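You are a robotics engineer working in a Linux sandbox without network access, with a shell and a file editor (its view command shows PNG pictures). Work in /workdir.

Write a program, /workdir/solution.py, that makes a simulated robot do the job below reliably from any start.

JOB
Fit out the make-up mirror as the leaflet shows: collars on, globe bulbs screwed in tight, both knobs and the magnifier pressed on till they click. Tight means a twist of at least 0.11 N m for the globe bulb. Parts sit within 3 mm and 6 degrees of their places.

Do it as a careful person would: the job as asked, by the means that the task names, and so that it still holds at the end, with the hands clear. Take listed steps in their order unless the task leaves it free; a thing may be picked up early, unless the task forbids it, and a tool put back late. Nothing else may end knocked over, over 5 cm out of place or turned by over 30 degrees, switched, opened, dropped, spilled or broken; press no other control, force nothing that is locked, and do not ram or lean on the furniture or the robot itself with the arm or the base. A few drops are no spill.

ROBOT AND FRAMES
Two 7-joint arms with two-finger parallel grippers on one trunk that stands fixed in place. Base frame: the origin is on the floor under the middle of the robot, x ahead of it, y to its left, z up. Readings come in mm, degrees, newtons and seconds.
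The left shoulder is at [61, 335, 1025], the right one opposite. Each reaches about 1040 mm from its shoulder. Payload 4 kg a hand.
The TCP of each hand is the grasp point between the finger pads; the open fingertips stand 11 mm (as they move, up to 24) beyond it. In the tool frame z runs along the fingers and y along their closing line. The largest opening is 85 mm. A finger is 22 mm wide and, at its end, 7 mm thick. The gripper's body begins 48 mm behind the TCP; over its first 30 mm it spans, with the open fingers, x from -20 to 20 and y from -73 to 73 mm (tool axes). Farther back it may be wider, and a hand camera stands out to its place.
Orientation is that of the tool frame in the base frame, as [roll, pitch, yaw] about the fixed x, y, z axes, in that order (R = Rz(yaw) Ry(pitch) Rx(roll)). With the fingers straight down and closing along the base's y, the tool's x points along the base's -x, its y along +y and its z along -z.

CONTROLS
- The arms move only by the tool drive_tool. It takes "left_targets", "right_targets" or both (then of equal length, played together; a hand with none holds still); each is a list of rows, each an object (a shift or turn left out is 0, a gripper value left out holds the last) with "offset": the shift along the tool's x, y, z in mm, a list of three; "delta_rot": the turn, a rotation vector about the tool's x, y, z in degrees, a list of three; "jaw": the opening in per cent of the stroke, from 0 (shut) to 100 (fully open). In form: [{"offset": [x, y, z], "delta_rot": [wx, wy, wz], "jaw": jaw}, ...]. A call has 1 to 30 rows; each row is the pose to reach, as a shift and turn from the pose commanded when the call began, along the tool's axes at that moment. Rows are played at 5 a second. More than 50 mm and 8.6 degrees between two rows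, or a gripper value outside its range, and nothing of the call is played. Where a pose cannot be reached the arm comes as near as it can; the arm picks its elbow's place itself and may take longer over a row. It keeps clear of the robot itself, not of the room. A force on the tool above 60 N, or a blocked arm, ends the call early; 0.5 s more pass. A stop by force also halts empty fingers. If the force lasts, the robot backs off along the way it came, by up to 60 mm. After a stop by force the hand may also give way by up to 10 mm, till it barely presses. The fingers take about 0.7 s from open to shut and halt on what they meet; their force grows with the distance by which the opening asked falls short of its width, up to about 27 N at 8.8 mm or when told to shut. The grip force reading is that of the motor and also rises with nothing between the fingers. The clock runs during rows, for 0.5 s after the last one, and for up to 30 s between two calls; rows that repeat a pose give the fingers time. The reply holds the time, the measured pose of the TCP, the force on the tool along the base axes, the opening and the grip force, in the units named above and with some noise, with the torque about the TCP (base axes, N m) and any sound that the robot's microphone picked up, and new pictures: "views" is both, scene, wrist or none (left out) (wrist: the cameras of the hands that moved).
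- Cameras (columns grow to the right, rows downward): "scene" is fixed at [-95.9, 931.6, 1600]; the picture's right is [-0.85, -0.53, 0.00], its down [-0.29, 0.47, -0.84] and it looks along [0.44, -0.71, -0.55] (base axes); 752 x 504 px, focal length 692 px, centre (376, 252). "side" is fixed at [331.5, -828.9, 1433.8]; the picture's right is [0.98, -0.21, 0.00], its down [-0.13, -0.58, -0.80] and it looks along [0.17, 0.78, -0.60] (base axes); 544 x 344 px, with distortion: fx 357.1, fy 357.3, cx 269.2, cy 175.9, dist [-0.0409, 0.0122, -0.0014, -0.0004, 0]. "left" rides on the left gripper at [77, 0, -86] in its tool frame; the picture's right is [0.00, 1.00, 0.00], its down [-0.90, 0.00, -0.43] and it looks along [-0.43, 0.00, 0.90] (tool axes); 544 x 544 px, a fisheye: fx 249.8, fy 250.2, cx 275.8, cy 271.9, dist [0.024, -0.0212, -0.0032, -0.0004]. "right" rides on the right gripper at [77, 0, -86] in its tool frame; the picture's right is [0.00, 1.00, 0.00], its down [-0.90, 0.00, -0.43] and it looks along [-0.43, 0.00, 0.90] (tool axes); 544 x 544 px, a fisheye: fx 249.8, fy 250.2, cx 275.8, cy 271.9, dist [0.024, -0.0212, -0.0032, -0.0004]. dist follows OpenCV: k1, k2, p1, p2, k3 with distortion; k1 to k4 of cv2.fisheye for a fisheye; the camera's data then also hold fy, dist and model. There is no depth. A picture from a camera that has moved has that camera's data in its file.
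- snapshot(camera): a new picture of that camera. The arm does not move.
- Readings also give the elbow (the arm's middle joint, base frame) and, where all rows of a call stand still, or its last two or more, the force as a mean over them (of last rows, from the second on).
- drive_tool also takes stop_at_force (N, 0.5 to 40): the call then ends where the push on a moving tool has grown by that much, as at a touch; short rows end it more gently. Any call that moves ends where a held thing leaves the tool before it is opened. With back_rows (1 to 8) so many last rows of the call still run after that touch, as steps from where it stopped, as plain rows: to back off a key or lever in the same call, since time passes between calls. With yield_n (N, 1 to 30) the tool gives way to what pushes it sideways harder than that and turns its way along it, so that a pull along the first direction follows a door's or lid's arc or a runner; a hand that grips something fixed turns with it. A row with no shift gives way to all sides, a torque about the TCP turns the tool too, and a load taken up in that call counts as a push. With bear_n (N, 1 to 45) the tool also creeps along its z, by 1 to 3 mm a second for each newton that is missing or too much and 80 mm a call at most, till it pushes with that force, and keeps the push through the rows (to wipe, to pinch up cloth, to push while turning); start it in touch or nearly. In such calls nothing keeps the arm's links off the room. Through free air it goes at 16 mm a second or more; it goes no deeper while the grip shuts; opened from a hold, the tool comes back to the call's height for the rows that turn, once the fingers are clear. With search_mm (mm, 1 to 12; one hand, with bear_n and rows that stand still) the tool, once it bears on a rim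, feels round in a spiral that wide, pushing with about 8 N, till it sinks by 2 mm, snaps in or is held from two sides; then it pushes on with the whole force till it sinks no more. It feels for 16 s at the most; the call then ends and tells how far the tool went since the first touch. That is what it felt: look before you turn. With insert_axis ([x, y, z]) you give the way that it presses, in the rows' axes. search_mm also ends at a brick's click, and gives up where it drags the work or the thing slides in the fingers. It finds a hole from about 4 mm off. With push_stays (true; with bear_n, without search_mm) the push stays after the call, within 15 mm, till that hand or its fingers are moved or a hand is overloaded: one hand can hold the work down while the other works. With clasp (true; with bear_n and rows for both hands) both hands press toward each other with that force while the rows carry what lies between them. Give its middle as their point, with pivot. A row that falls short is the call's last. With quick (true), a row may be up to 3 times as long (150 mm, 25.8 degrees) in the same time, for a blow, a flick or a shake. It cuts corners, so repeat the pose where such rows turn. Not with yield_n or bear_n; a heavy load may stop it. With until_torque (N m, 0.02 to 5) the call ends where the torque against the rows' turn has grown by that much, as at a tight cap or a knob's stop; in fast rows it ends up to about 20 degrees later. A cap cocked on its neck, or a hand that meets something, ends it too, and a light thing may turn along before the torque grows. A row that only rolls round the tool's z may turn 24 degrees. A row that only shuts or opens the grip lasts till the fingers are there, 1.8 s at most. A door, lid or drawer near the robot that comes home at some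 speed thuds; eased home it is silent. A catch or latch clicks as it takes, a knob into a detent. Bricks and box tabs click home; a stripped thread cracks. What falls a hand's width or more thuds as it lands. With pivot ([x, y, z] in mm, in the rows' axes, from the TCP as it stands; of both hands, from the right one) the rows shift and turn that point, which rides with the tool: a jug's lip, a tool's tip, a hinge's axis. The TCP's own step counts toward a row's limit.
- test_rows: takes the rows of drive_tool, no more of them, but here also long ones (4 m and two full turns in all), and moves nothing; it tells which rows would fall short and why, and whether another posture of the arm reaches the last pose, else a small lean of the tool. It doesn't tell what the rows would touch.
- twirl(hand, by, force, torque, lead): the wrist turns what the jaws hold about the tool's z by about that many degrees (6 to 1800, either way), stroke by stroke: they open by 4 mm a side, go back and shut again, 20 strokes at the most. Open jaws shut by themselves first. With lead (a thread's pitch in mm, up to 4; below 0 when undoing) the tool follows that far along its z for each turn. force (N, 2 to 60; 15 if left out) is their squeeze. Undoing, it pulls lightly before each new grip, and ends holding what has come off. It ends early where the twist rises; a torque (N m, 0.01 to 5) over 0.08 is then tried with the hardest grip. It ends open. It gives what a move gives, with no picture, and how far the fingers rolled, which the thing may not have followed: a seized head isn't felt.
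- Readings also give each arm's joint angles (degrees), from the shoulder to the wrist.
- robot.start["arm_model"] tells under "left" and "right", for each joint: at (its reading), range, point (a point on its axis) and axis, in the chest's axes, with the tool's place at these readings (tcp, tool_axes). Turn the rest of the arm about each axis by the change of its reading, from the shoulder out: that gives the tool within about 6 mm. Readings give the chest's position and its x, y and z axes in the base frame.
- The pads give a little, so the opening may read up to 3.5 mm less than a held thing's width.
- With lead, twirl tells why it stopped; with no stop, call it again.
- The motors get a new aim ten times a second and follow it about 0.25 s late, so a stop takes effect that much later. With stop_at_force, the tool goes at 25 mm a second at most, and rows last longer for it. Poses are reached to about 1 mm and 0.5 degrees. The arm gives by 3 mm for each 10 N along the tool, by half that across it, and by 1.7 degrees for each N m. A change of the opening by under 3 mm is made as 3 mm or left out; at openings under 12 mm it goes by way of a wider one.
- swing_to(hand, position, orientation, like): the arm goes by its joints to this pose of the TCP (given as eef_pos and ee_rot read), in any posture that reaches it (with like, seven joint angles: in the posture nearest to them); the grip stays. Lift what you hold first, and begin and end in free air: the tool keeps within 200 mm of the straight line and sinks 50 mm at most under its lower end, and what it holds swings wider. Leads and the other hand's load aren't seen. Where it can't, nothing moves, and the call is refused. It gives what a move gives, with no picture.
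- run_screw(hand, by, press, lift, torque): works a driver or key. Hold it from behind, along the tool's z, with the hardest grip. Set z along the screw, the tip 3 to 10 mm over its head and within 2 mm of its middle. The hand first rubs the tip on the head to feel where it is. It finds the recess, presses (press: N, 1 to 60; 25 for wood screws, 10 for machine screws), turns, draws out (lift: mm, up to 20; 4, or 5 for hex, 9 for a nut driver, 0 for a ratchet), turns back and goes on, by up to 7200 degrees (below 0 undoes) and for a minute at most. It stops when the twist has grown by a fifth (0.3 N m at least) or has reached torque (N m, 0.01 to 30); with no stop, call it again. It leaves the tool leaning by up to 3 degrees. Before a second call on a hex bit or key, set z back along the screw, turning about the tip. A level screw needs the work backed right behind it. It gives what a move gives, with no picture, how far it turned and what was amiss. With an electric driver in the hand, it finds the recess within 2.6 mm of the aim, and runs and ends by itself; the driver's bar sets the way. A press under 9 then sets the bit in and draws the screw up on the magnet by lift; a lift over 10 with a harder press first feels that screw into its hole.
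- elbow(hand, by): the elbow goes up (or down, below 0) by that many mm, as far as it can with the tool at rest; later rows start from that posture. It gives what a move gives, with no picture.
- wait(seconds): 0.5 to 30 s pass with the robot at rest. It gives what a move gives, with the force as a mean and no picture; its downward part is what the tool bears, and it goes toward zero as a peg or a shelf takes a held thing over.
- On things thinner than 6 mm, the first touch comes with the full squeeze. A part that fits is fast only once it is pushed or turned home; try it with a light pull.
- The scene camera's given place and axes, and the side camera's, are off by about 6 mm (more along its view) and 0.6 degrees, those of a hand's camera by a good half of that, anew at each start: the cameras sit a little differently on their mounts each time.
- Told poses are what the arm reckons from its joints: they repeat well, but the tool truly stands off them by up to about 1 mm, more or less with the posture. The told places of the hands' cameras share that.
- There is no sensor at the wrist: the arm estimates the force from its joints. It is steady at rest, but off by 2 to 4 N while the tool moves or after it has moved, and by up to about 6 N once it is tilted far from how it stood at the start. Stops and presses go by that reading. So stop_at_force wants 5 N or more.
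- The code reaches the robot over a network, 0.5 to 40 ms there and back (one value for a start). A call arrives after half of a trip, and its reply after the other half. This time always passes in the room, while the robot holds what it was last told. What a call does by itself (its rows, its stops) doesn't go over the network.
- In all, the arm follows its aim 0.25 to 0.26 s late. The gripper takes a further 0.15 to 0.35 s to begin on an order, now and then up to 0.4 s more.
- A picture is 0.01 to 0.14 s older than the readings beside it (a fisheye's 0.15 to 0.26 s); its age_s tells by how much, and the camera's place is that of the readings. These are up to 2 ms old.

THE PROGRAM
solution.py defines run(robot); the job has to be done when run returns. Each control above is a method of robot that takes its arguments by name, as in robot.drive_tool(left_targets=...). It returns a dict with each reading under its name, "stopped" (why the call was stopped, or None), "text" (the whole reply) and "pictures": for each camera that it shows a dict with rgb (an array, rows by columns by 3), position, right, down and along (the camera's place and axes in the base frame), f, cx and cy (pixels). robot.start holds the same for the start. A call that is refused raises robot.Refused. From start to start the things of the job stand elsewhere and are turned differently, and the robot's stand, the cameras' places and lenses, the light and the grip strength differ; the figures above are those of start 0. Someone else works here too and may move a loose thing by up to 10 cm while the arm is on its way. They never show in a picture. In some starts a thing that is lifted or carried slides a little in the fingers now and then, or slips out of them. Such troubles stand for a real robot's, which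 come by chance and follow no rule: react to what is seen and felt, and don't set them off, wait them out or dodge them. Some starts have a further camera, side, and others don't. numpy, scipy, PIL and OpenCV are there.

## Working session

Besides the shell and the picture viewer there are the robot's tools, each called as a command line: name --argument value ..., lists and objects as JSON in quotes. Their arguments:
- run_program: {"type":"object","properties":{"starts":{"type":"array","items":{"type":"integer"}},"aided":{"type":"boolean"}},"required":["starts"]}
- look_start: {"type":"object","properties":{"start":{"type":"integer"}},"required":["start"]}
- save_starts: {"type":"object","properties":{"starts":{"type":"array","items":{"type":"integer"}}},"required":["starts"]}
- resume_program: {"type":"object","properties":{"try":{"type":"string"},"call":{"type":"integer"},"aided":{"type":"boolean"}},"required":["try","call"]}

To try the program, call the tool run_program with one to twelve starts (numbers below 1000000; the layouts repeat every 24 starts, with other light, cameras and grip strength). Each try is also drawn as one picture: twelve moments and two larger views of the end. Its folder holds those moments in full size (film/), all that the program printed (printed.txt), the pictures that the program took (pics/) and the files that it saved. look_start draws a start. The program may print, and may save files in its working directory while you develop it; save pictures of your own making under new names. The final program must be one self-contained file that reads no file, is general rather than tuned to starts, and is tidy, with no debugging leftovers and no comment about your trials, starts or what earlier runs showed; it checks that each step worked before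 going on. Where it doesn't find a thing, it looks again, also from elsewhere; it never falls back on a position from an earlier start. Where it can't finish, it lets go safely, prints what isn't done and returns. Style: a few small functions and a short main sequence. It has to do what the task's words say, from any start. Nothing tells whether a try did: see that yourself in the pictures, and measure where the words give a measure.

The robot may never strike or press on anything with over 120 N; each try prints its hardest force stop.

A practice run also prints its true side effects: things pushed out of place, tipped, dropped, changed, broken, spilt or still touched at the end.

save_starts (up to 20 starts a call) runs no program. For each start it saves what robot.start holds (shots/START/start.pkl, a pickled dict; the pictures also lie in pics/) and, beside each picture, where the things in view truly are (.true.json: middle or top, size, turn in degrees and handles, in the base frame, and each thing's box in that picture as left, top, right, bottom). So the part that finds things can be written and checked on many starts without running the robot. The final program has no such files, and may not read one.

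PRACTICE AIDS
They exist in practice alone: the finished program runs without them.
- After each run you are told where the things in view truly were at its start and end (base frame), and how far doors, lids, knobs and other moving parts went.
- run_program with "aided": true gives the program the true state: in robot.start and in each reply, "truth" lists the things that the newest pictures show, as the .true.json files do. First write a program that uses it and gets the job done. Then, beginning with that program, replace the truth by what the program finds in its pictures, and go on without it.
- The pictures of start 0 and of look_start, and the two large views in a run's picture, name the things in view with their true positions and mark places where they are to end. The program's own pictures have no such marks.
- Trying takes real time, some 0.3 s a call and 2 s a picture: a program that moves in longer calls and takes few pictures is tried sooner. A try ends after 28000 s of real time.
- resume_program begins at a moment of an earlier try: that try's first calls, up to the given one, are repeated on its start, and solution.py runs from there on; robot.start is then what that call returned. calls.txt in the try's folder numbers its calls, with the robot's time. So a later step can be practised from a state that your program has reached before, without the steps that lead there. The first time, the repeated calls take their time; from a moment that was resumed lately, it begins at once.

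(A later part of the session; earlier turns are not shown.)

run_program --starts '[30,27,35,42,45,47]' --aided true

```text
start 30: the program ran to its end; ended at 332 s after 215 calls; force stops 0; side effects: none; picture: runs/027_start30/film.png
truly, at the start (base frame, mm): make-up mirror middle [625.0, -30.0, 827.0], turned -90.0 degrees; brass collar middle [515.0, 185.0, 811.0], turned -90.0 degrees; brass collar middle [515.0, 250.0, 811.0], turned -90.0 degrees; brass collar middle [580.0, 185.0, 811.0], turned -90.0 degrees; brass collar middle [580.0, 250.0, 811.0], turned -90.0 degrees; brass collar middle [663.0, 156.0, 811.0], turned 23.0 degrees; brass collar middle [663.0, 247.0, 811.0], turned 67.0 degrees; globe bulb middle [523.0, -269.0, 841.0], turned -90.0 degrees; globe bulb middle [585.0, -269.0, 841.0], turned -90.0 degrees; globe bulb middle [647.0, -269.0, 841.0], turned -90.0 degrees; globe bulb middle [523.0, -331.0, 841.0], turned -90.0 degrees; globe bulb middle [519.0, -406.0, 822.0], turned 135.0 degrees; globe bulb middle [653.0, -472.0, 817.0], turned -74.0 degrees; dimmer knob middle [491.0, 323.0, 814.0], turned -49.0 degrees; dimmer knob middle [642.0, 327.0, 814.0], turned 139.0 degrees; spot magnifier middle [582.0, 320.0, 815.0], turned -90.0 degrees
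truly, at the end (base frame, mm): make-up mirror middle [625.0, -30.0, 827.0], turned -90.0 degrees; brass collar middle [691.0, 318.0, 822.0], turned -165.0 degrees; brass collar middle [515.0, 250.0, 811.0], turned -90.0 degrees; brass collar middle [580.0, 185.0, 811.0], turned -90.0 degrees; brass collar middle [580.0, 250.0, 811.0], turned -90.0 degrees; brass collar middle [663.0, 156.0, 811.0], turned 23.0 degrees; brass collar middle [663.0, 247.0, 811.0], turned 67.0 degrees; globe bulb middle [523.0, -269.0, 841.0], turned -90.0 degrees; globe bulb middle [585.0, -269.0, 841.0], turned -90.0 degrees; globe bulb middle [647.0, -269.0, 841.0], turned -90.0 degrees; globe bulb middle [523.0, -331.0, 841.0], turned -90.0 degrees; globe bulb middle [519.0, -406.0, 822.0], turned 135.0 degrees; globe bulb middle [653.0, -472.0, 817.0], turned -74.0 degrees; dimmer knob middle [517.0, 433.0, 811.0], turned 47.0 degrees; dimmer knob middle [647.0, 311.0, 816.0], turned 34.0 degrees; spot magnifier middle [582.0, 320.0, 815.0], turned -90.0 degrees

start 27: the program ran to its end; ended at 341 s after 217 calls; force stops 0; side effects: none; picture: runs/027_start27/film.png
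truly, at the start (base frame, mm): make-up mirror middle [725.0, -80.0, 827.0], turned -90.0 degrees; brass collar middle [615.0, 135.0, 811.0], turned -90.0 degrees; brass collar middle [615.0, 200.0, 811.0], turned -90.0 degrees; brass collar middle [680.0, 135.0, 811.0], turned -90.0 degrees; brass collar middle [680.0, 200.0, 811.0], turned -90.0 degrees; brass collar middle [782.0, 119.0, 811.0], turned -16.0 degrees; brass collar middle [745.0, 200.0, 811.0], turned -90.0 degrees; globe bulb middle [623.0, -319.0, 841.0], turned -90.0 degrees; globe bulb middle [685.0, -319.0, 841.0], turned -90.0 degrees; globe bulb middle [764.0, -271.0, 821.0], turned 31.0 degrees; globe bulb middle [607.0, -526.0, 817.0], turned -120.0 degrees; globe bulb middle [685.0, -381.0, 841.0], turned -90.0 degrees; globe bulb middle [754.0, -466.0, 822.0], turned -66.0 degrees; dimmer knob middle [564.0, 216.0, 812.0], turned -109.0 degrees; dimmer knob middle [754.0, 253.0, 814.0], turned 0.0 degrees; spot magnifier middle [654.0, 293.0, 815.0], turned 74.0 degrees
truly, at the end (base frame, mm): make-up mirror middle [725.0, -80.0, 827.0], turned -90.0 degrees; brass collar middle [615.0, 135.0, 811.0], turned -90.0 degrees; brass collar middle [615.0, 200.0, 811.0], turned -90.0 degrees; brass collar middle [680.0, 135.0, 811.0], turned -90.0 degrees; brass collar middle [674.0, 203.0, 823.0], turned -5.0 degrees; brass collar middle [782.0, 119.0, 811.0], turned -16.0 degrees; brass collar middle [745.0, 200.0, 811.0], turned -90.0 degrees; globe bulb middle [623.0, -319.0, 841.0], turned -90.0 degrees; globe bulb middle [685.0, -319.0, 841.0], turned -90.0 degrees; globe bulb middle [764.0, -271.0, 821.0], turned 31.0 degrees; globe bulb middle [607.0, -526.0, 817.0], turned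 -120.0 degrees; globe bulb middle [685.0, -381.0, 841.0], turned -90.0 degrees; globe bulb middle [754.0, -466.0, 822.0], turned -66.0 degrees; dimmer knob middle [714.0, 370.0, 811.0], turned 26.0 degrees; dimmer knob middle [642.0, 396.0, 811.0], turned -143.0 degrees; spot magnifier middle [654.0, 293.0, 815.0], turned 74.0 degrees

start 35: the program ran to its end; ended at 392 s after 266 calls; force stops 0; side effects: none; picture: runs/027_start35/film.png
truly, at the start (base frame, mm): make-up mirror middle [675.0, -80.0, 827.0], turned -90.0 degrees; brass collar middle [565.0, 135.0, 811.0], turned -90.0 degrees; brass collar middle [565.0, 200.0, 811.0], turned -90.0 degrees; brass collar middle [630.0, 135.0, 811.0], turned -90.0 degrees; brass collar middle [639.0, 235.0, 811.0], turned 57.0 degrees; brass collar middle [693.0, 109.0, 811.0], turned -23.0 degrees; brass collar middle [715.0, 190.0, 811.0], turned 158.0 degrees; globe bulb middle [573.0, -319.0, 841.0], turned -90.0 degrees; globe bulb middle [635.0, -319.0, 841.0], turned -90.0 degrees; globe bulb middle [697.0, -319.0, 841.0], turned -90.0 degrees; globe bulb middle [652.0, -476.0, 819.0], turned -88.0 degrees; globe bulb middle [635.0, -381.0, 841.0], turned -90.0 degrees; globe bulb middle [562.0, -420.0, 837.0], turned -131.0 degrees; dimmer knob middle [551.0, 282.0, 814.0], turned -176.0 degrees; dimmer knob middle [715.0, 309.0, 814.0], turned 101.0 degrees; spot magnifier middle [627.0, 305.0, 815.0], turned 170.0 degrees
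truly, at the end (base frame, mm): make-up mirror middle [675.0, -80.0, 827.0], turned -90.0 degrees; brass collar middle [565.0, 135.0, 811.0], turned -90.0 degrees; brass collar middle [689.0, 230.0, 823.0], turned 0.0 degrees; brass collar middle [553.0, 249.0, 823.0], turned -17.0 degrees; brass collar middle [639.0, 235.0, 811.0], turned 57.0 degrees; brass collar middle [693.0, 109.0, 811.0], turned -23.0 degrees; brass collar middle [715.0, 190.0, 811.0], turned 158.0 degrees; globe bulb middle [573.0, -319.0, 841.0], turned -90.0 degrees; globe bulb middle [635.0, -319.0, 841.0], turned -90.0 degrees; globe bulb middle [697.0, -319.0, 841.0], turned -90.0 degrees; globe bulb middle [652.0, -476.0, 819.0], turned -88.0 degrees; globe bulb middle [635.0, -381.0, 841.0], turned -90.0 degrees; globe bulb middle [562.0, -420.0, 837.0], turned -131.0 degrees; dimmer knob middle [723.0, 358.0, 811.0], turned 28.0 degrees; dimmer knob middle [657.0, 392.0, 811.0], turned 126.0 degrees; spot magnifier middle [627.0, 305.0, 815.0], turned 170.0 degrees

start 42: the program ran to its end; ended at 390 s after 260 calls; force stops 0; side effects: none; picture: runs/027_start42/film.png
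truly, at the start (base frame, mm): make-up mirror middle [675.0, -30.0, 827.0], turned -90.0 degrees; brass collar middle [567.0, 309.0, 811.0], turned -152.0 degrees; brass collar middle [565.0, 250.0, 811.0], turned -90.0 degrees; brass collar middle [630.0, 185.0, 811.0], turned -90.0 degrees; brass collar middle [630.0, 250.0, 811.0], turned -90.0 degrees; brass collar middle [695.0, 185.0, 811.0], turned -90.0 degrees; brass collar middle [724.0, 247.0, 811.0], turned 171.0 degrees; globe bulb middle [573.0, -269.0, 841.0], turned -90.0 degrees; globe bulb middle [635.0, -269.0, 841.0], turned -90.0 degrees; globe bulb middle [697.0, -269.0, 841.0], turned -90.0 degrees; globe bulb middle [724.0, -424.0, 819.0], turned -97.0 degrees; globe bulb middle [571.0, -439.0, 827.0], turned -80.0 degrees; globe bulb middle [622.0, -385.0, 821.0], turned -136.0 degrees; dimmer knob middle [511.0, 330.0, 811.0], turned -163.0 degrees; dimmer knob middle [706.0, 298.0, 814.0], turned -163.0 degrees; spot magnifier middle [652.0, 345.0, 815.0], turned 91.0 degrees
truly, at the end (base frame, mm): make-up mirror middle [675.0, -30.0, 827.0], turned -90.0 degrees; brass collar middle [563.0, 337.0, 823.0], turned -38.0 degrees; brass collar middle [565.0, 250.0, 811.0], turned -90.0 degrees; brass collar middle [630.0, 185.0, 811.0], turned -90.0 degrees; brass collar middle [557.0, 419.0, 818.0], turned 169.0 degrees; brass collar middle [695.0, 185.0, 811.0], turned -90.0 degrees; brass collar middle [724.0, 247.0, 811.0], turned 171.0 degrees; globe bulb middle [573.0, -269.0, 841.0], turned -90.0 degrees; globe bulb middle [635.0, -269.0, 841.0], turned -90.0 degrees; globe bulb middle [697.0, -269.0, 841.0], turned -90.0 degrees; globe bulb middle [724.0, -424.0, 819.0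], turned -97.0 degrees; globe bulb middle [571.0, -439.0, 827.0], turned -80.0 degrees; globe bulb middle [622.0, -385.0, 821.0], turned -136.0 degrees; dimmer knob middle [698.0, 421.0, 811.0], turned 43.0 degrees; dimmer knob middle [608.0, 433.0, 811.0], turned -160.0 degrees; spot magnifier middle [652.0, 345.0, 815.0], turned 91.0 degrees

start 45: the program ran to its end; ended at 400 s after 274 calls; force stops 0; side effects: none; picture: runs/027_start45/film.png
truly, at the start (base frame, mm): make-up mirror middle [725.0, -80.0, 827.0], turned -90.0 degrees; brass collar middle [615.0, 135.0, 811.0], turned -90.0 degrees; brass collar middle [615.0, 200.0, 811.0], turned -90.0 degrees; brass collar middle [680.0, 135.0, 811.0], turned -90.0 degrees; brass collar middle [680.0, 200.0, 811.0], turned -90.0 degrees; brass collar middle [780.0, 131.0, 811.0], turned 15.0 degrees; brass collar middle [745.0, 200.0, 811.0], turned -90.0 degrees; globe bulb middle [623.0, -319.0, 841.0], turned -90.0 degrees; globe bulb middle [677.0, -261.0, 822.0], turned 125.0 degrees; globe bulb middle [755.0, -269.0, 827.0], turned 139.0 degrees; globe bulb middle [608.0, -452.0, 822.0], turned -81.0 degrees; globe bulb middle [735.0, -471.0, 822.0], turned -122.0 degrees; globe bulb middle [747.0, -381.0, 841.0], turned -90.0 degrees; dimmer knob middle [572.0, 322.0, 812.0], turned 127.0 degrees; dimmer knob middle [755.0, 270.0, 814.0], turned -90.0 degrees; spot magnifier middle [687.0, 297.0, 815.0], turned 161.0 degrees
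truly, at the end (base frame, mm): make-up mirror middle [725.0, -80.0, 827.0], turned -90.0 degrees; brass collar middle [615.0, 135.0, 811.0], turned -90.0 degrees; brass collar middle [615.0, 200.0, 811.0], turned -90.0 degrees; brass collar middle [680.0, 135.0, 811.0], turned -90.0 degrees; brass collar middle [787.0, 243.0, 823.0], turned 21.0 degrees; brass collar middle [737.0, 262.0, 823.0], turned -149.0 degrees; brass collar middle [745.0, 200.0, 811.0], turned -90.0 degrees; globe bulb middle [623.0, -319.0, 841.0], turned -90.0 degrees; globe bulb middle [677.0, -261.0, 822.0], turned 125.0 degrees; globe bulb middle [755.0, -269.0, 827.0], turned 139.0 degrees; globe bulb middle [608.0, -452.0, 822.0], turned -81.0 degrees; globe bulb middle [735.0, -471.0, 822.0], turned -122.0 degrees; globe bulb middle [747.0, -381.0, 841.0], turned -90.0 degrees; dimmer knob middle [638.0, 246.0, 816.0], turned 119.0 degrees; dimmer knob middle [640.0, 372.0, 811.0], turned 25.0 degrees; spot magnifier middle [687.0, 297.0, 815.0], turned 161.0 degrees

start 47: the program ran to its end; ended at 357 s after 235 calls; force stops 0; side effects: none; picture: runs/027_start47/film.png
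truly, at the start (base frame, mm): make-up mirror middle [675.0, -130.0, 827.0], turned -90.0 degrees; brass collar middle [565.0, 85.0, 811.0], turned -90.0 degrees; brass collar middle [565.0, 150.0, 811.0], turned -90.0 degrees; brass collar middle [630.0, 85.0, 811.0], turned -90.0 degrees; brass collar middle [720.0, 204.0, 811.0], turned 176.0 degrees; brass collar middle [715.0, 75.0, 811.0], turned 79.0 degrees; brass collar middle [695.0, 150.0, 811.0], turned -90.0 degrees; globe bulb middle [573.0, -369.0, 841.0], turned -90.0 degrees; globe bulb middle [635.0, -369.0, 841.0], turned -90.0 degrees; globe bulb middle [697.0, -369.0, 841.0], turned -90.0 degrees; globe bulb middle [716.0, -494.0, 822.0], turned 153.0 degrees; globe bulb middle [635.0, -488.0, 822.0], turned 160.0 degrees; globe bulb middle [558.0, -494.0, 821.0], turned 159.0 degrees; dimmer knob middle [574.0, 253.0, 814.0], turned -136.0 degrees; dimmer knob middle [706.0, 269.0, 813.0], turned -34.0 degrees; spot magnifier middle [639.0, 250.0, 815.0], turned 84.0 degrees
truly, at the end (base frame, mm): make-up mirror middle [675.0, -130.0, 827.0], turned -90.0 degrees; brass collar middle [564.0, 85.0, 811.0], turned -85.0 degrees; brass collar middle [565.0, 150.0, 811.0], turned -90.0 degrees; brass collar middle [658.0, 107.0, 823.0], turned 120.0 degrees; brass collar middle [720.0, 204.0, 811.0], turned 176.0 degrees; brass collar middle [715.0, 75.0, 811.0], turned 79.0 degrees; brass collar middle [695.0, 150.0, 811.0], turned -90.0 degrees; globe bulb middle [573.0, -369.0, 841.0], turned -90.0 degrees; globe bulb middle [635.0, -369.0, 841.0], turned -90.0 degrees; globe bulb middle [697.0, -369.0, 841.0], turned -90.0 degrees; globe bulb middle [716.0, -494.0, 822.0], turned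 153.0 degrees; globe bulb middle [635.0, -488.0, 822.0], turned 160.0 degrees; globe bulb middle [558.0, -494.0, 821.0], turned 159.0 degrees; dimmer knob middle [616.0, 168.0, 816.0], turned 1.0 degrees; dimmer knob middle [706.0, 338.0, 811.0], turned -142.0 degrees; spot magnifier middle [639.0, 250.0, 815.0], turned 84.0 degrees
```

```bash
cd /workdir && ls && cat mk.sh && wc -l src/*.py
```

```text
b1.py
b10.py
b11.py
b12.py
b12_0.pkl
b12_1.pkl
b12_2.pkl
b12_3.pkl
b13.py
b2.py
b3.py
b4.py
b5.py
b6.py
b7.py
b8.py
b9.py
base.py
bench.pkl
cal.pkl
cal0.npy
clean.py
d1.py
e1.py
e2.py
e3.py
e4.py
e5.py
ex1.py
ex10.py
ex11.py
ex2.py
ex3.py
ex4.py
ex5.py
ex6.py
ex7.py
ex8.py
ex9.py
g1.py
g2.py
g3.py
g4.py
g5.py
g6.py
geo.py
lay.py
lg.sh
lm.py
mk.sh
mkbench.py
mont.py
o1.txt
o2.txt
pics
rp.py
runs
scans.pkl
sh1.py
shots
sm.sh
solution.py
src
src_v1
src_v2
src_v3
src_v4
start0
t1.py
t2.pkl
t2.py
t3.py
t4.py
t5.py
t6.py
t7.py
t8.py
t9.pkl
t9.py
tab.py
v
vt.py
z1.py
z2.py
z3.py
z4.py
z5.py
z6.py
#!/bin/bash
cd /workdir; cat src/p[1-9]_*.py > clean.py
if [ "$1" = final ]; then cp clean.py solution.py; else cat clean.py src/dbg.py $@ > solution.py; fi
python -m pyflakes clean.py 2>/dev/null; python -c "import clean"; wc -l clean.py
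   88 src/dbg.py
  289 src/p1_see.py
   73 src/p2_find.py
  153 src/p3_plan.py
  122 src/p4_arm.py
  395 src/p5_job.py
   10 src/x1.py
 1130 total
```

```bash
cd /workdir && cat src/p1_see.py src/p2_find.py
```

```text
"""Fits out the make-up mirror: magnifier, knobs, collars, then bulbs. Lengths are in mm, angles in degrees."""
import re
from contextlib import suppress
from dataclasses import dataclass, replace
from itertools import product

import cv2
import numpy as np
from scipy.ndimage import maximum_filter1d
from scipy.optimize import least_squares
from scipy.spatial.transform import Rotation

UP = np.array([0.0, 0.0, 1.0])
RANDOM = np.random.default_rng(0)

# Heights above the floor.
TABLE, MAT, TRAY, FRAME = 800, 805, 825, 833
# Where the parts' centres belong, from the mirror's middle: x to its top, y to its left, z above the floor.
SOCKETS = [(x, y) for y in (118, -118) for x in (95, 20, -55)]
PLACES = {
    'magnifier': [(-98, 0, 843)],
    'knob': [(-100, -62, 842), (-100, 62, 842)],
    'collar': [(x, y, 839.5) for x, y in SOCKETS],
    'bulb': [(x, y, 879) for x, y in SOCKETS],
}
# The sockets, the spindles and the magnifier's ring, by their tops and radii.
FIXTURES = [((x, y, 849), 11) for x, y in SOCKETS] + [((-100, -62, 846), 4), ((-100, 62, 846), 4), ((-98, 0, 840), 31)]
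# Radius and half height of the parts. A bulb's centre is that of its globe; its axis points away from its base.
SIZES = {'magnifier': (26, 10), 'knob': (11.5, 8.5), 'collar': (18, 6.5), 'bulb': (20, 20)}
# A bulb as a chain of balls (place on the axis, radius), and the rings that show on its stem.
BALLS = np.array([(0, 20.2), (-21, 10.4), (-31, 6.5), (-34, 6.5), (-37, 6.5)])
STEM = np.array([(-41.5, 6.2), (-27.5, 6.5), (-27, 8.5), (-17, 11.2)])
# The visible edges of the other things, as cylinders (radius, from, to) along the axis.
EDGES = {
    'socket': [(10.8, -8, 7)],
    'magnifier': [(22.8, 10, 10), (26.2, -8, 9.5)],
    'knob': [(8.25, 8.7, 8.7), (11.5, -8.5, 7)],
    'collar': [(11, 6.5, 6.5), (17.2, 3.8, 6.2), (17.9, -6.5, 5)],
}
# The least evidence on which a thing is believed to be there.
SURE = {'socket': 0.4, 'magnifier': 0.3, 'knob': 0.38, 'collar': 0.3, 'bulb': 0.3}
# The colours that tell a collar from a bare socket and the magnifier from its bare ring, as weights of R, G and B.
HUES = {'collar': (1, 0, -1), 'magnifier': (1, -2, 1)}
# How far above its place a part rests when it misses its way in, and the force that takes it home.
FITS = {'magnifier': (7, 28), 'knob': (11, 22), 'collar': (16, 7), 'bulb': (7, 6)}
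CLICKING = 'magnifier', 'knob'
# How much higher than a tight bulb one stands that is just set in, its sinking each turn, and one stroke of the hand.
THREAD, PITCH, STROKE = 7, 2.8, 80
# Spots from which the whole table round the mirror is seen.
SPOTS = [(x, y, 820) for y in (0, 140, -140, 280, -280, 420, -420, 550, -550) for x in (-85, 45, 160)
         if x < 160 or abs(y) > 215]


class Trouble(Exception):
    """A step did not work as it should."""


@dataclass(eq=False)
class Thing:
    kind: str
    centre: np.ndarray
    axis: np.ndarray
    score: float = 0.0


@dataclass(eq=False)
class Place:
    """A spot on the mirror, whether its part is on it, and whether that part is home: clicked, seated or tight."""
    kind: str
    spot: tuple
    filled: bool = False
    home: bool = False
    turned: float = 0.0

    def part(self, mirror):
        rise = max(THREAD - PITCH * self.turned / 360, 0) if self.kind == 'bulb' else 0
        return Thing(self.kind, on_mirror(mirror, self.spot) + rise * UP, UP)


# ---------------------------------------------------------------- geometry

def dot(a, b):
    return np.einsum('...i,...i', a, b)


def length(v):
    return np.sqrt(dot(v, v))


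def unit(v):
    return v / (length(v)[..., None] + 1e-9)


def angle(a, b):
    return np.degrees(np.arccos(np.clip(dot(unit(a), unit(b)), -1, 1)))


def bearing(v):
    return np.degrees(np.arctan2(v[..., 1], v[..., 0]))


def turn(vector):
    return Rotation.from_rotvec(vector, degrees=True).as_matrix()


def turn_vector(rotation):
    return Rotation.from_matrix(rotation).as_rotvec(degrees=True)


def swing(start, end):
    """The rotation vector of the shortest turn from one direction to another."""
    return unit(np.cross(start, end)) * angle(start, end)


def posture(heading, tilt):
    """Tool axes for fingers that point down and, by tilt, toward a heading, with the camera in front."""
    return turn(np.multiply.outer(heading, UP)) @ turn(np.multiply.outer(tilt, (0, -1, 0))) @ np.diag([1, -1, -1])


def short_of(position, rotation):
    """A hand position somewhat short of another, from which the camera sees past the fingers to their goal."""
    return position - 45 * unit(rotation[:, 0] * (1, 1, 0))


def on_mirror(pose, points):
    """Takes points from the mirror's frame to the base frame; its pose is x, y and its turn."""
    return np.asarray(points, float) @ turn(pose[2] * UP).T + (pose[0], pose[1], 0)


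def from_mirror(pose, points):
    return (points - (pose[0], pose[1], 0)) @ turn(pose[2] * UP)


def grid_around(spot, reach, step):
    steps = np.arange(-reach, reach + 1, step)
    return np.stack(np.meshgrid(spot[0] + steps, spot[1] + steps, 0.0, indexing='ij'), -1)[:, :, 0]


def fingertip(opening):
    """How far the fingertips stand beyond the TCP."""
    return 11 + 0.94 * (np.sqrt(57.15 ** 2 - (opening / 2 - 4.8) ** 2) - 43)


def hand_boxes(opening):
    """The hand as the surface points of boxes in the tool frame: fingers and palm, then camera and wrist."""
    y, z = opening / 2, fingertip(opening)
    finger = [(11, y, y + 7.5, z - 38, z), (14, y, y + 14, z - 42, z - 28), (14, y, y + 22, z - 48, z - 35),
              (20, y - 8, y + 32, z - 65, z - 43), (20, 15, 72, -100, -60)]
    boxes = [((-x, x), (side * a, side * b), (c, d)) for x, a, b, c, d in finger for side in (1, -1)]
    boxes += [((-30, 30), (-38, 38), (-105, -62)), ((-54, -32), (-17, 17), (-121, -85)),
              ((40, 98), (-13, 13), (-116, -85)), ((0, 81), (-45, 45), (-171, -138)),
              ((-38, 38), (-30, 30), (-200, -104)), ((-44, 44), (-36, 36), (-350, -200))]
    grids = [np.stack(np.meshgrid(*[np.linspace(a, b, int(abs(b - a) / (5 - box[2][1] / 12)) + 2) for a, b in box]), -1)
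             for box in boxes]
    return [grid[np.isclose(grid[..., None], box).any((-1, -2))] for grid, box in zip(grids, boxes)]


# ---------------------------------------------------------------- seeing

class View:
    """A picture of a hand's fisheye camera: its tints, its roughness and its edges, save for the hand and glare."""

    def __init__(self, picture, mount, position, rotation, opening):
        self.picture, self.rgb = picture, picture['rgb'].astype(np.float32)
        self.correct(mount)
        middle = round(picture['cx']), round(picture['cy'])
        self.free = cv2.circle(np.zeros(self.rgb.shape[:2], np.float32), middle, 255, 1, -1)
        for box in hand_boxes(opening)[:11]:
            pixels = self.pixel(position + box @ rotation.T).round().astype(np.int32)
            cv2.fillConvexPoly(self.free, cv2.convexHull(pixels), 0)
        blown_out = cv2.erode(np.float32(self.rgb.min(2) > 247), None, iterations=2)
        self.free = cv2.erode(self.free, None) * (1 - blown_out)
        smooth = cv2.GaussianBlur(np.sqrt(self.rgb + 10), None, 0.7)
        gx, gy = (cv2.Scharr(smooth, -1, *order) / 32 for order in ((1, 0), (0, 1)))
        a, b = dot(gx, gx) - dot(gy, gy), 2 * dot(gx, gy)
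        strongest = cv2.dilate(np.hypot(a, b), None) + 0.03
        self.sharp = np.dstack([a / strongest, b / strongest, np.ones_like(a)]) * self.free[..., None]
        self.blurred = cv2.GaussianBlur(self.sharp, None, 1.5)
        grey = 2 * np.log(smooth).mean(2)
        self.tint = 2 * np.log(smooth) - grey[..., None]
        self.rough = np.tanh(20 * cv2.GaussianBlur(abs(grey - cv2.GaussianBlur(grey, None, 2)), None, 1))

    def correct(self, mount):
        """Moves the told camera by a shift and a turn in its own axes."""
        u, _, v = np.linalg.svd(np.stack([self.picture[name] for name in ('right', 'down', 'along')], 1))
        self.eye = self.picture['position'] + u @ v @ mount[:3]
        self.axes = u @ v @ turn(mount[3:])

    def pixel(self, points):
        lens, local = self.picture, (points - self.eye) @ self.axes
        radius = length(local[..., :2]) + 1e-9
        theta = np.minimum(np.arctan2(radius, local[..., 2]), 1.4)
        scale = theta * np.polyval([*lens['dist'][::-1], 1], theta ** 2) / radius
        return local[..., :2] * scale[..., None] * (lens['f'], lens['fy']) + (lens['cx'], lens['cy'])


def sample(image, pixels):
    return cv2.remap(image, pixels.astype(np.float32), None, cv2.INTER_LINEAR)


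def circle(normal, toward):
    """The radial and tangent directions of points on circles round these normals."""
    side = unit(np.cross(normal, toward + (0.01, 0.02, 0)))
    front, phi = np.cross(side, normal), np.linspace(0, 2 * np.pi, 24, endpoint=False)[:, None] + 0.13
    return np.cos(phi) * front + np.sin(phi) * side, np.cos(phi) * side - np.sin(phi) * front


def outline(shape, centres, axes, eye):
    """Points on the edges that an eye sees of a shape at many poses, with their tangents and weights."""
    centres, axes = centres[:, None], axes[:, None]
    sight = eye - centres
    if shape == 'bulb':
        radial, tangents = circle(unit(sight), axes)
        return centres + BALLS[0, 1] * unit(radial + 20 * sight / dot(sight, sight)[..., None]), tangents, 1
    radial, tangents = circle(axes, sight)
    if shape in EDGES:
        rims = [radius * radial + axes * np.where(
                    (dot(radial, sight) > radius) == (dot(axes, sight) > high), low, high)[..., None]
                for radius, low, high in EDGES[shape]]
        return centres + np.hstack(rims), np.hstack([tangents] * len(rims)), 1
    along = np.linspace(-41, -18, 24)[:, None]
    flanks = along * axes + np.interp(along, *STEM.T) * np.resize((1, -1), (24, 1)) * unit(np.cross(axes, sight))
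    points = np.hstack([height * axes + radius * radial for height, radius in STEM] + [flanks])
    facing, rays = dot(radial - axes / 2, sight) > 0, unit(points - sight)
    shown = np.hstack([facing] * len(STEM) + [np.ones_like(facing)])
    behind_globe = (length(np.cross(rays, sight)) < 20) & (dot(points, rays) > 0)
    return centres + points, np.hstack([tangents] * len(STEM) + [axes + 0 * flanks]), shown & ~behind_globe


def evidence(views, shape, centres, axes, sharp=True):
    """For each pose, how well the pictures' edges follow the shape's: about 0.5 if well, below 0 if not at all."""
    scores = []
    for view in views:
        points, tangents, weights = outline(shape, centres, axes, view.eye)
        pixels = view.pixel(points)
        tx, ty = np.moveaxis(unit(view.pixel(points + tangents) - pixels), -1, 0)
        a, b, free = np.moveaxis(sample(view.sharp if sharp else view.blurred, pixels), -1, 0)
        scores.append((weights * (a * (ty * ty - tx * tx) - 2 * b * tx * ty - 0.15 * free)).mean(1))
    return np.mean(scores, 0)


def refine(views, thing, shift, lean):
    """The best fitting pose near that of the thing; shift and lean tell how far off that may be."""
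    scale = np.r_[np.broadcast_to(shift, 3), np.full(3, np.radians(lean))]
    mean, spread = np.zeros(6), np.eye(6)
    for step in range(12):
        tries = mean + RANDOM.standard_normal((240, 6)) @ spread
        centres, axes = thing.centre + (tries * scale)[:, :3], unit(thing.axis + (tries * scale)[:, 3:])
        scores = evidence(views, thing.kind, centres, axes, sharp=step > 2) - 0.002 * dot(tries, tries)
        best = tries[np.argsort(-scores)[:24]]
        spread = np.linalg.cholesky((best - mean).T @ (best - mean) / len(best) + 1e-6 * np.eye(6)).T
        mean = best.mean(0)
    centre, axis = thing.centre + (mean * scale)[:3], unit(thing.axis + (mean * scale)[3:])
    return Thing(thing.kind, centre, axis, evidence(views, thing.kind, centre[None], axis[None])[0])


def locate_mirror(view, marks):
    """The mirror's rough pose, at which the picture shows the most of its marks (kind and spot on the mirror)."""
    grid = grid_around((680, 0), 330, 3)
    maps = {(kind, z): np.array([evidence([view], kind, row + z * UP, UP + 0 * row, sharp=False) for row in grid])
            for kind, z in {(kind, spot[2]) for kind, spot in marks}}
    maps = {key: cv2.dilate(scores, None) for key, scores in maps.items()}
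    best, pose = -np.inf, None
    for yaw in range(-40, 41):
        shifts = [(on_mirror((0, 0, yaw), spot)[:2] / 3).round().astype(int) for _, spot in marks]
        fit = np.mean([np.roll(maps[kind, spot[2]], -shift, (0, 1)) for (kind, spot), shift in zip(marks, shifts)], 0)
        if fit.max() > best:
            best, pose = fit.max(), np.r_[grid.reshape(-1, 3)[fit.argmax(), :2], yaw]
    return pose


def register(views, marks, pose, mount, leeway):
    """The mirror's pose and the error of the camera's mount as the marks show them, and how many marks agree.

    The leeway tells how far the shift and turn of the mirror, and those of the mount, may be off.
    """
    def errors(x):
        for view in views:
            view.correct(x[3:])
        misses = [view.pixel(on_mirror(x, spot)) - pixel for view, spot, pixel in seen]
        return np.r_[np.ravel(misses), (x - start) / np.repeat(leeway, (2, 1, 3, 3))]

    best = start = np.r_[pose, mount]
    for shift in np.arange(leeway[0], 1, -3):
        fits = [(view, spot, refine([view], Thing(kind, on_mirror(best, spot), UP), (shift, shift, 0), 0))
                for view in views for kind, spot in marks]
        seen = [(view, spot, view.pixel(fit.centre)) for view, spot, fit in fits if fit.score > 0.7 * SURE[fit.kind]]
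        best = least_squares(errors, best, loss='cauchy', f_scale=shift / 2).x
    return best[:3], best[3:], sum(length(errors(best)[:-9].reshape(-1, 2)) < 1.5)


def inner(view, image, centres, radius):
    """The mean of an image on a ring round each of some centres."""
    radial = circle(unit(view.eye - centres[0]), UP)[0][::3]
    return sample(image, view.pixel(centres[:, None] + radius * radial)).mean(1)


def has_hue(view, thing):
    """Whether a part's side shows more of its colour than what lies round it."""
    radius = SIZES[thing.kind][0]
    pixels = view.pixel(thing.centre + np.multiply.outer((radius - 1.5, 1.5 * radius), circle(thing.axis, UP)[0]))
    side, around = sample(view.tint, pixels) @ HUES[thing.kind]
    return np.percentile(side, 80) > np.median(around) + 0.2


def is_real(views, thing, ground, share=1):
    """Whether a fit is good and not sunk in. A globe has to be smooth, a part on the mirror of its own colour."""
    floor = FRAME if ground(thing.centre) == FRAME else TABLE
    if thing.kind == 'bulb' and np.mean([inner(view, view.rough, thing.centre[None], 9) for view in views]) > 0.5:
        return False
    if thing.kind in HUES and floor == FRAME and not any(has_hue(view, thing) for view in views):
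        return False
    return thing.score > share * SURE[thing.kind] and thing.centre[2] > floor + SIZES[thing.kind][1] - 5


def find(views, kind, ground, spot, reach):
    """All things of a kind within reach of a spot."""
    grid = grid_around(spot, reach, 2.5)
    inside = length((grid - spot)[..., :2]) <= reach
    points = grid[inside] + (np.maximum(ground(grid[inside]), MAT - 2) + SIZES[kind][1])[:, None] * UP
    guesses = []
    for rise in (0, 12, 28) if kind == 'bulb' else (0, 12):
        scores = np.zeros(inside.shape, np.float32)
        scores[inside] = evidence(views, kind, points + rise * UP, UP + 0 * points, sharp=False)
        peaks = ((scores == cv2.dilate(scores, np.ones((7, 7)))) & (scores > 0.03))[inside]
        guesses += [Thing(kind, p + rise * UP, UP, s) for p, s in zip(points[peaks], scores[inside][peaks])]
    fits = [refine(views, guess, (2, 2, 4), 12) for guess in sorted(guesses, key=lambda g: -g.score)[:18]]
    return [fit for fit in fits if is_real(views, fit, ground)]


def stem_scores(view, globe, axes):
    """How well each axis suits a bulb: its stem has edges and the globe's tint, and its base is rough."""
    pale = np.exp(-(length(view.tint - inner(view, view.tint, globe[None], 10)) / 0.12) ** 2)
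    tinted = np.mean([inner(view, pale, globe + along * axes, 0.75 * radius) for along, radius in BALLS[1:]], 0)
    threaded = inner(view, pale * view.rough, globe - 34 * axes, 3)
    return 3 * evidence([view], 'stem', globe + 0 * axes, axes) + tinted + threaded


def at_rest(views, thing, ground):
    """The thing as it rests: upright if it nearly is, and a lying bulb on the ground and turned as its stem shows."""
    if thing.kind != 'bulb':
        return replace(thing, axis=UP) if angle(thing.axis, UP) < 5 else thing
    if thing.centre[2] > max(ground(thing.centre) + 25, TRAY + 20):
        return replace(thing, axis=UP)
    axis = np.zeros(3)
    for spread, count in ((1, 1), (0.05, 60)):
        axes = unit(RANDOM.normal(axis, spread, (4000, 3)))
        axes = axes[(thing.centre - 42 * axes)[:, 2] > ground(thing.centre - 42 * axes) - 6]
        scores = sum(stem_scores(view, thing.centre, axes) for view in views)
        axis = unit(axes[np.argsort(-scores)[:count]].mean(0))
    sight = sum(view.eye - thing.centre for view in views)
    sunk = ground(thing.centre) + SIZES['bulb'][1] - thing.centre[2]
    return replace(thing, axis=axis, centre=thing.centre + (abs(sunk) < 4.5) * sunk * sight / sight[2])


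def distinct(things):
    """The best of the things that overlap each other."""
    kept = []
    for thing in sorted(things, key=lambda t: -t.score):
        if all(length((thing.centre - other.centre)[:2]) > 20 for other in kept):
            kept.append(thing)
    return kept
```

```bash
cd /workdir && cat src/p3_plan.py src/p4_arm.py
```

```text
# ---------------------------------------------------------------- planning

@dataclass
class Grip:
    """A way to hold a part: the hand's tilt against its axis, its width there and its centre in the tool frame."""
    tilt: float
    width: float
    centre: np.ndarray
    cost: float
    roll: float = 0.0

    def rotation(self, heading):
        return posture(heading, self.tilt) @ turn(self.roll * UP)

    @property
    def axis(self):
        return UP @ self.rotation(0)

    @property
    def opening(self):
        return self.width + 12


def rim_grips(kind):
    """Grips on a flat part's rim, with the fingertips' lowest corners at some depth under its top."""
    (radius, half), grips = SIZES[kind], []
    for tilt, depth in product(range(10, 80, 5), (11, 9, 7)):
        corner = 11 * min(1, tilt / 45)
        sunk = depth - half - (11 - corner) * np.sin(np.radians(tilt))
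        centre = (-corner, 0, fingertip(2 * radius)) + sunk * (posture(0, tilt).T @ UP)
        grips.append(Grip(tilt, 2 * radius, centre, (11 - depth) / 3 + (tilt / 40) ** 2))
    return grips


def presses(kind):
    """Ways to set the shut fingers on the middle of a flat part's top."""
    return [Grip(tilt, 0, (-11, 0, fingertip(0)) - SIZES[kind][1] * (posture(0, tilt).T @ UP), (tilt / 20) ** 2)
            for tilt in range(10, 60, 5)]


def globe_grips(least, most, depths=(9, 5, 2)):
    """Grips on a globe, with the fingertips at some depth past its middle."""
    return [Grip(tilt, 40, (fingertip(40) - depth) * UP, (tilt / 45) ** 2 + (9 - depth) ** 2 / 14)
            for tilt in range(least, most + 1, 5) for depth in depths]


def plain_grips(kind):
    """Grips by which a part can go straight to its place."""
    return globe_grips(-65, 65) if kind == 'bulb' else rim_grips(kind)


def turning_grips():
    """Grips for screwing a bulb in: the more upright the hand, the less the arm has to swing."""
    return [replace(grip, cost=6 * grip.cost) for grip in globe_grips(0, 45, (9, 5))]


def gap_grips():
    """Grips for a bulb that lies in a narrow gap: on its two ends, across its base, or askew on its globe."""
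    ways = [(62, 12, 90, 0), (13, 40, 0, 0), (62, 12, 90, 6), (62, 12, 90, -6), (40, 0, 22, 0), (40, 0, -22, 0),
            (60, 11, 78, 0), (60, 11, 102, 0)]
    grips = []
    for tilt, (rank, (width, along, roll, aside)) in product((-90, -78, 78, 90), enumerate(ways)):
        grip = Grip(tilt, width, (aside, 0, fingertip(width) - 5), rank, roll)
        grips.append(replace(grip, centre=grip.centre + along * grip.axis))
    return grips


def body_points(kind, centre, axis):
    """Points on a part's surface."""
    if kind == 'bulb':
        rays = unit(np.array([ray for ray in product((-1, 0, 1), repeat=3) if any(ray)]))
        return np.vstack([centre + along * axis + radius * rays for along, radius in BALLS])
    radius, half = SIZES[kind]
    return np.vstack([centre - half * axis + share * radius * circle(axis, axis)[0] for share in (0.5, 1)])


class Relief:
    """A height map of all that the hand has to keep off, once with a narrow and once with a wide margin."""

    def __init__(self, pose, ground, things):
        grid = grid_around(pose, 700, 2)
        self.corner = grid[0, 0, :2]
        x, y, _ = np.moveaxis(from_mirror(pose, grid), -1, 0)
        leaflet = np.where(abs(y) < 215, np.minimum(MAT + 1.8 * (x - 145), 1080), 0)
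        top = np.max([ground(grid), leaflet, np.where(abs(y) > 620, 920, 0)], 0)
        knolls = [(on_mirror(pose, spot), radius, 0) for spot, radius in FIXTURES]
        for thing in things:
            if thing.kind == 'bulb':
                knolls += [(thing.centre + along * thing.axis, radius, 1) for along, radius in BALLS]
            else:
                radius, half = SIZES[thing.kind]
                knolls.append((thing.centre + (half + radius * length(thing.axis[:2])) * UP, radius, 0))
        for centre, radius, dome in knolls:
            window = tuple(slice(max(k - 17, 0), max(k + 17, 0)) for k in self.cell(centre))
            inside = radius ** 2 - length((grid[window] - centre)[..., :2]) ** 2
            top[window] = np.maximum(top[window], (inside > 0) * (centre[2] + dome * np.sqrt(abs(inside))))
        self.maps = [cv2.dilate(top, cv2.getStructuringElement(cv2.MORPH_ELLIPSE, (n, n))) for n in (3, 9)]

    def cell(self, points):
        return np.clip(((points[..., :2] - self.corner) / 2).round().astype(int), 0, 700)

    def floor(self, spot):
        """The height of the bare table or mat round a spot, or None if there is anything else."""
        around = spot + np.vstack([radius * circle(UP, UP)[0] for radius in (15, 30, 45)])
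        heights = self.maps[0][tuple(self.cell(around).T)]
        return heights[0] if heights.max() == heights.min() <= MAT else None

    def gaps(self, positions, rotations, points):
        """The least height of tool points over the narrow and the wide map, for each of many hand poses."""
        placed = positions[:, None] + points @ np.swapaxes(rotations, 1, 2)
        i, j = np.moveaxis(self.cell(placed), -1, 0)
        lowered = placed[..., 2] - 0.03 * np.maximum(-points[:, 2], 0)
        return [(lowered - top[i, j]).min(1) for top in self.maps]


def strain(shoulder, positions, rotations):
    """How awkward hand poses are for an arm with its elbow up; infinite where they are out of its reach."""
    wrist = positions - 309.5 * rotations[..., 2] - shoulder
    span, lifted = length(wrist), length(wrist + 60 * UP)
    crook = np.degrees(np.arccos(np.clip((314 ** 2 + span ** 2 - 421 ** 2) / (628 * span), -1, 1)))
    m = np.swapaxes(posture(bearing(wrist), 180 - angle(wrist, UP) - crook), 1, 2) @ rotations
    bend = angle(m[..., 2], UP)
    twist = np.degrees(np.arctan2(m[:, 1, 0] - m[:, 0, 1], m[:, 0, 0] + m[:, 1, 1]))
    cost = (twist / 70) ** 2 + (bend / 100) ** 4 + np.maximum(lifted - 670, 0) / 25
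    return np.where((lifted < 722) & (span > 300) & (bend < 100) & (abs(twist) < 125), cost, np.inf)


def best_pose(shoulder, relief, thing, grip, sweep=0):
    """The cost and hand pose of the best heading for a grip on a thing, with room to turn by sweep to each side."""
    rotations = turn(swing(UP, thing.axis)) @ grip.rotation(np.arange(0, 360, 10))
    positions = thing.centre - rotations @ grip.centre
    cost = strain(shoulder, positions, rotations)
    near = np.isfinite(cost)
    points = np.vstack(hand_boxes(grip.opening) + hand_boxes(grip.width)[:2])
    narrow, wide = relief.gaps(positions[near], rotations[near], points)
    cost[near] += np.where(narrow > 0.8, np.clip(-wide / 2, 0, 3), np.inf)
    cost = maximum_filter1d(cost, 1 + 2 * (sweep // 10), mode='wrap')
    k = cost.argmin()
    return cost[k], (positions[k], rotations[k])


def plan_move(shoulder, relief, thing, goal, grips, sweep):
    """The best grip for taking a thing to a goal, with the hand's poses at both ends, or None."""
    best, plan = np.inf, None
    for grip in sorted(grips, key=lambda g: g.cost):
        if grip.cost < best:
            pick_cost, pick = best_pose(shoulder, relief, thing, grip, sweep)
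            put_cost, put = best_pose(shoulder, relief, goal, grip, sweep) if pick_cost < best else (np.inf, None)
            if grip.cost + pick_cost + put_cost < best:
                best, plan = grip.cost + pick_cost + put_cost, (grip, pick, put)
    return plan


# ---------------------------------------------------------------- moving

class Arm:
    def __init__(self, robot, side):
        self.robot, self.side = robot, side
        self.sign = 1 if side == 'left' else -1
        self.shoulder = np.array([61, 335 * self.sign, 1025])
        self.mount = np.zeros(6)
        self.parked, self.clicks = False, 0
        self.read(robot.start)

    def read(self, reply):
        self.position = np.array(reply[f'{self.side}_eef_pos'], float)
        self.rotation = Rotation.from_euler('xyz', reply[f'{self.side}_ee_rot'], degrees=True).as_matrix()
        self.width, self.joints = reply[f'{self.side}_width'], reply[f'{self.side}_joint angles']
        self.clicks += bool(re.search('heard.*(snap|click)', reply['text']))
        return reply['stopped']

    def call(self, control, **arguments):
        """Runs one of the robot's controls. Returns why it stopped early, if it did."""
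        self.parked = False
        try:
            return self.read(control(**arguments))
        except self.robot.Refused as refusal:
            raise Trouble(refusal) from None

    def drive(self, rows, **options):
        return self.call(self.robot.drive_tool, **{f'{self.side}_targets': rows}, **options)

    def jaw(self, opening):
        self.drive([{'jaw': min(opening / 0.85, 100)}])

    def line(self, start, end, step=45):
        """Poses along a straight line. The hand leans over directly and rolls the way round that the wrist allows."""
        ends = []
        for position, rotation in (start, end):
            lean, ahead = swing(-UP, rotation[:, 2]), bearing(position - self.shoulder)
            yaw = bearing(turn(-lean) @ rotation[:, 0])
            ends.append(np.r_[position, lean, ahead + (yaw - ahead + 180) % 360 - 180])
        change = ends[1] - ends[0]
        count = int(max(length(change[:3]) / step, length(change[3:]) / 7)) + 1
        return [(x[:3], turn(x[3:6]) @ posture(x[6], 0)) for x in np.linspace(*ends, count + 1)[1:]]

    def follow(self, poses, **options):
        for k in range(0, len(poses), 22):
            rows = [{'offset': ((position - self.position) @ self.rotation).tolist(),
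                     'delta_rot': turn_vector(self.rotation.T @ rotation).tolist()}
                    for position, rotation in poses[k:k + 22]]
            stopped = self.drive(rows, **options)
            if stopped:
                return stopped

    def miss(self, position, rotation):
        """How far the hand is from a pose, in mm or degrees."""
        return max(length(position - self.position), length(turn_vector(self.rotation.T @ rotation)))

    def go(self, position, rotation=None, within=5):
        """A straight move through free air, which has to arrive."""
        goal = position, self.rotation if rotation is None else rotation
        for near in (0.4, within, within):
            stopped = self.miss(*goal) > near and self.follow(self.line((self.position, self.rotation), goal) + [goal])
            if stopped:
                raise Trouble(f'the {self.side} hand was stopped ({stopped})')
        if self.miss(*goal) > max(within, 3):
            raise Trouble(f'the {self.side} hand did not reach its pose')

    def lower(self, depth, force):
        """Goes gently down, until the hand meets the force. Tells whether it did."""
        poses = [(self.position - share * depth * UP, self.rotation) for share in np.linspace(0.05, 1, 20)]
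        return bool(self.follow(poses, stop_at_force=force))

    def take(self, position, rotation):
        """Comes down to a pose with open fingers, and shuts them."""
        self.go(position + 25 * UP, rotation, within=1.2)
        if self.lower(self.position[2] - position[2], 10) and self.position[2] > position[2] + 2:
            raise Trouble('the fingers met something on their way down')
        self.jaw(0)

    def let_go(self):
        self.jaw(self.width + 12)
        self.go(self.position + 45 * UP)

    def cross(self, relief, position, rotation, load=None):
        """Goes up and across to above a pose, as low as the hand and its load clear everything."""
        points = np.vstack(hand_boxes(self.width) + ([] if load is None else [load]))
        for height in max(self.position[2], position[2]) + np.arange(0, 200, 4):
            start, end = np.r_[self.position[:2], height], np.r_[position[:2], height]
            poses = self.line((start, self.rotation), (end, rotation), step=8)
            if relief.gaps(*map(np.array, zip(*poses)), points)[1].min() > (15 if load is None else 8):
                break
        self.go(start)
        self.go(end, rotation)

    def travel(self, relief, position, rotation, load=None, within=5):
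        self.cross(relief, position, rotation, load)
        self.go(position, rotation, within)

    def park(self):
        """Swings the empty hand to its own side, with the arm in its easiest posture."""
        if not self.parked:
            if self.position[2] < 990:
                self.go(np.r_[self.position[:2] - 50 * unit(self.position - self.shoulder)[:2], 1000], within=30)
            self.call(self.robot.swing_to, hand=self.side, position=[450, 430 * self.sign, 1030],
                      orientation=[180, -15, 0], like=[-17, 10, 0, 105, 0, 50, 17 * self.sign])
            self.parked = True

    def look(self):
        self.drive([{}])
        picture = self.robot.snapshot(camera=self.side)['pictures'][self.side]
        return View(picture, self.mount, self.position, self.rotation, self.width)

    def viewpoint(self, spot, aside=0, roll=0, dip=0):
        """A hand pose from which the camera sees a spot, dip degrees from the fingers' direction."""
        for tilt in range(15, 65, 5):
            rotation = posture(bearing(spot - self.shoulder), tilt) @ turn(roll * UP)
            position = spot - rotation @ (230 * turn((0, -dip, 0)) @ UP + (77, aside, -86))
            position[2] = max(position[2], 935)
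            if strain(self.shoulder, position[None], rotation[None])[0] < np.inf:
                break
        return position, rotation
```

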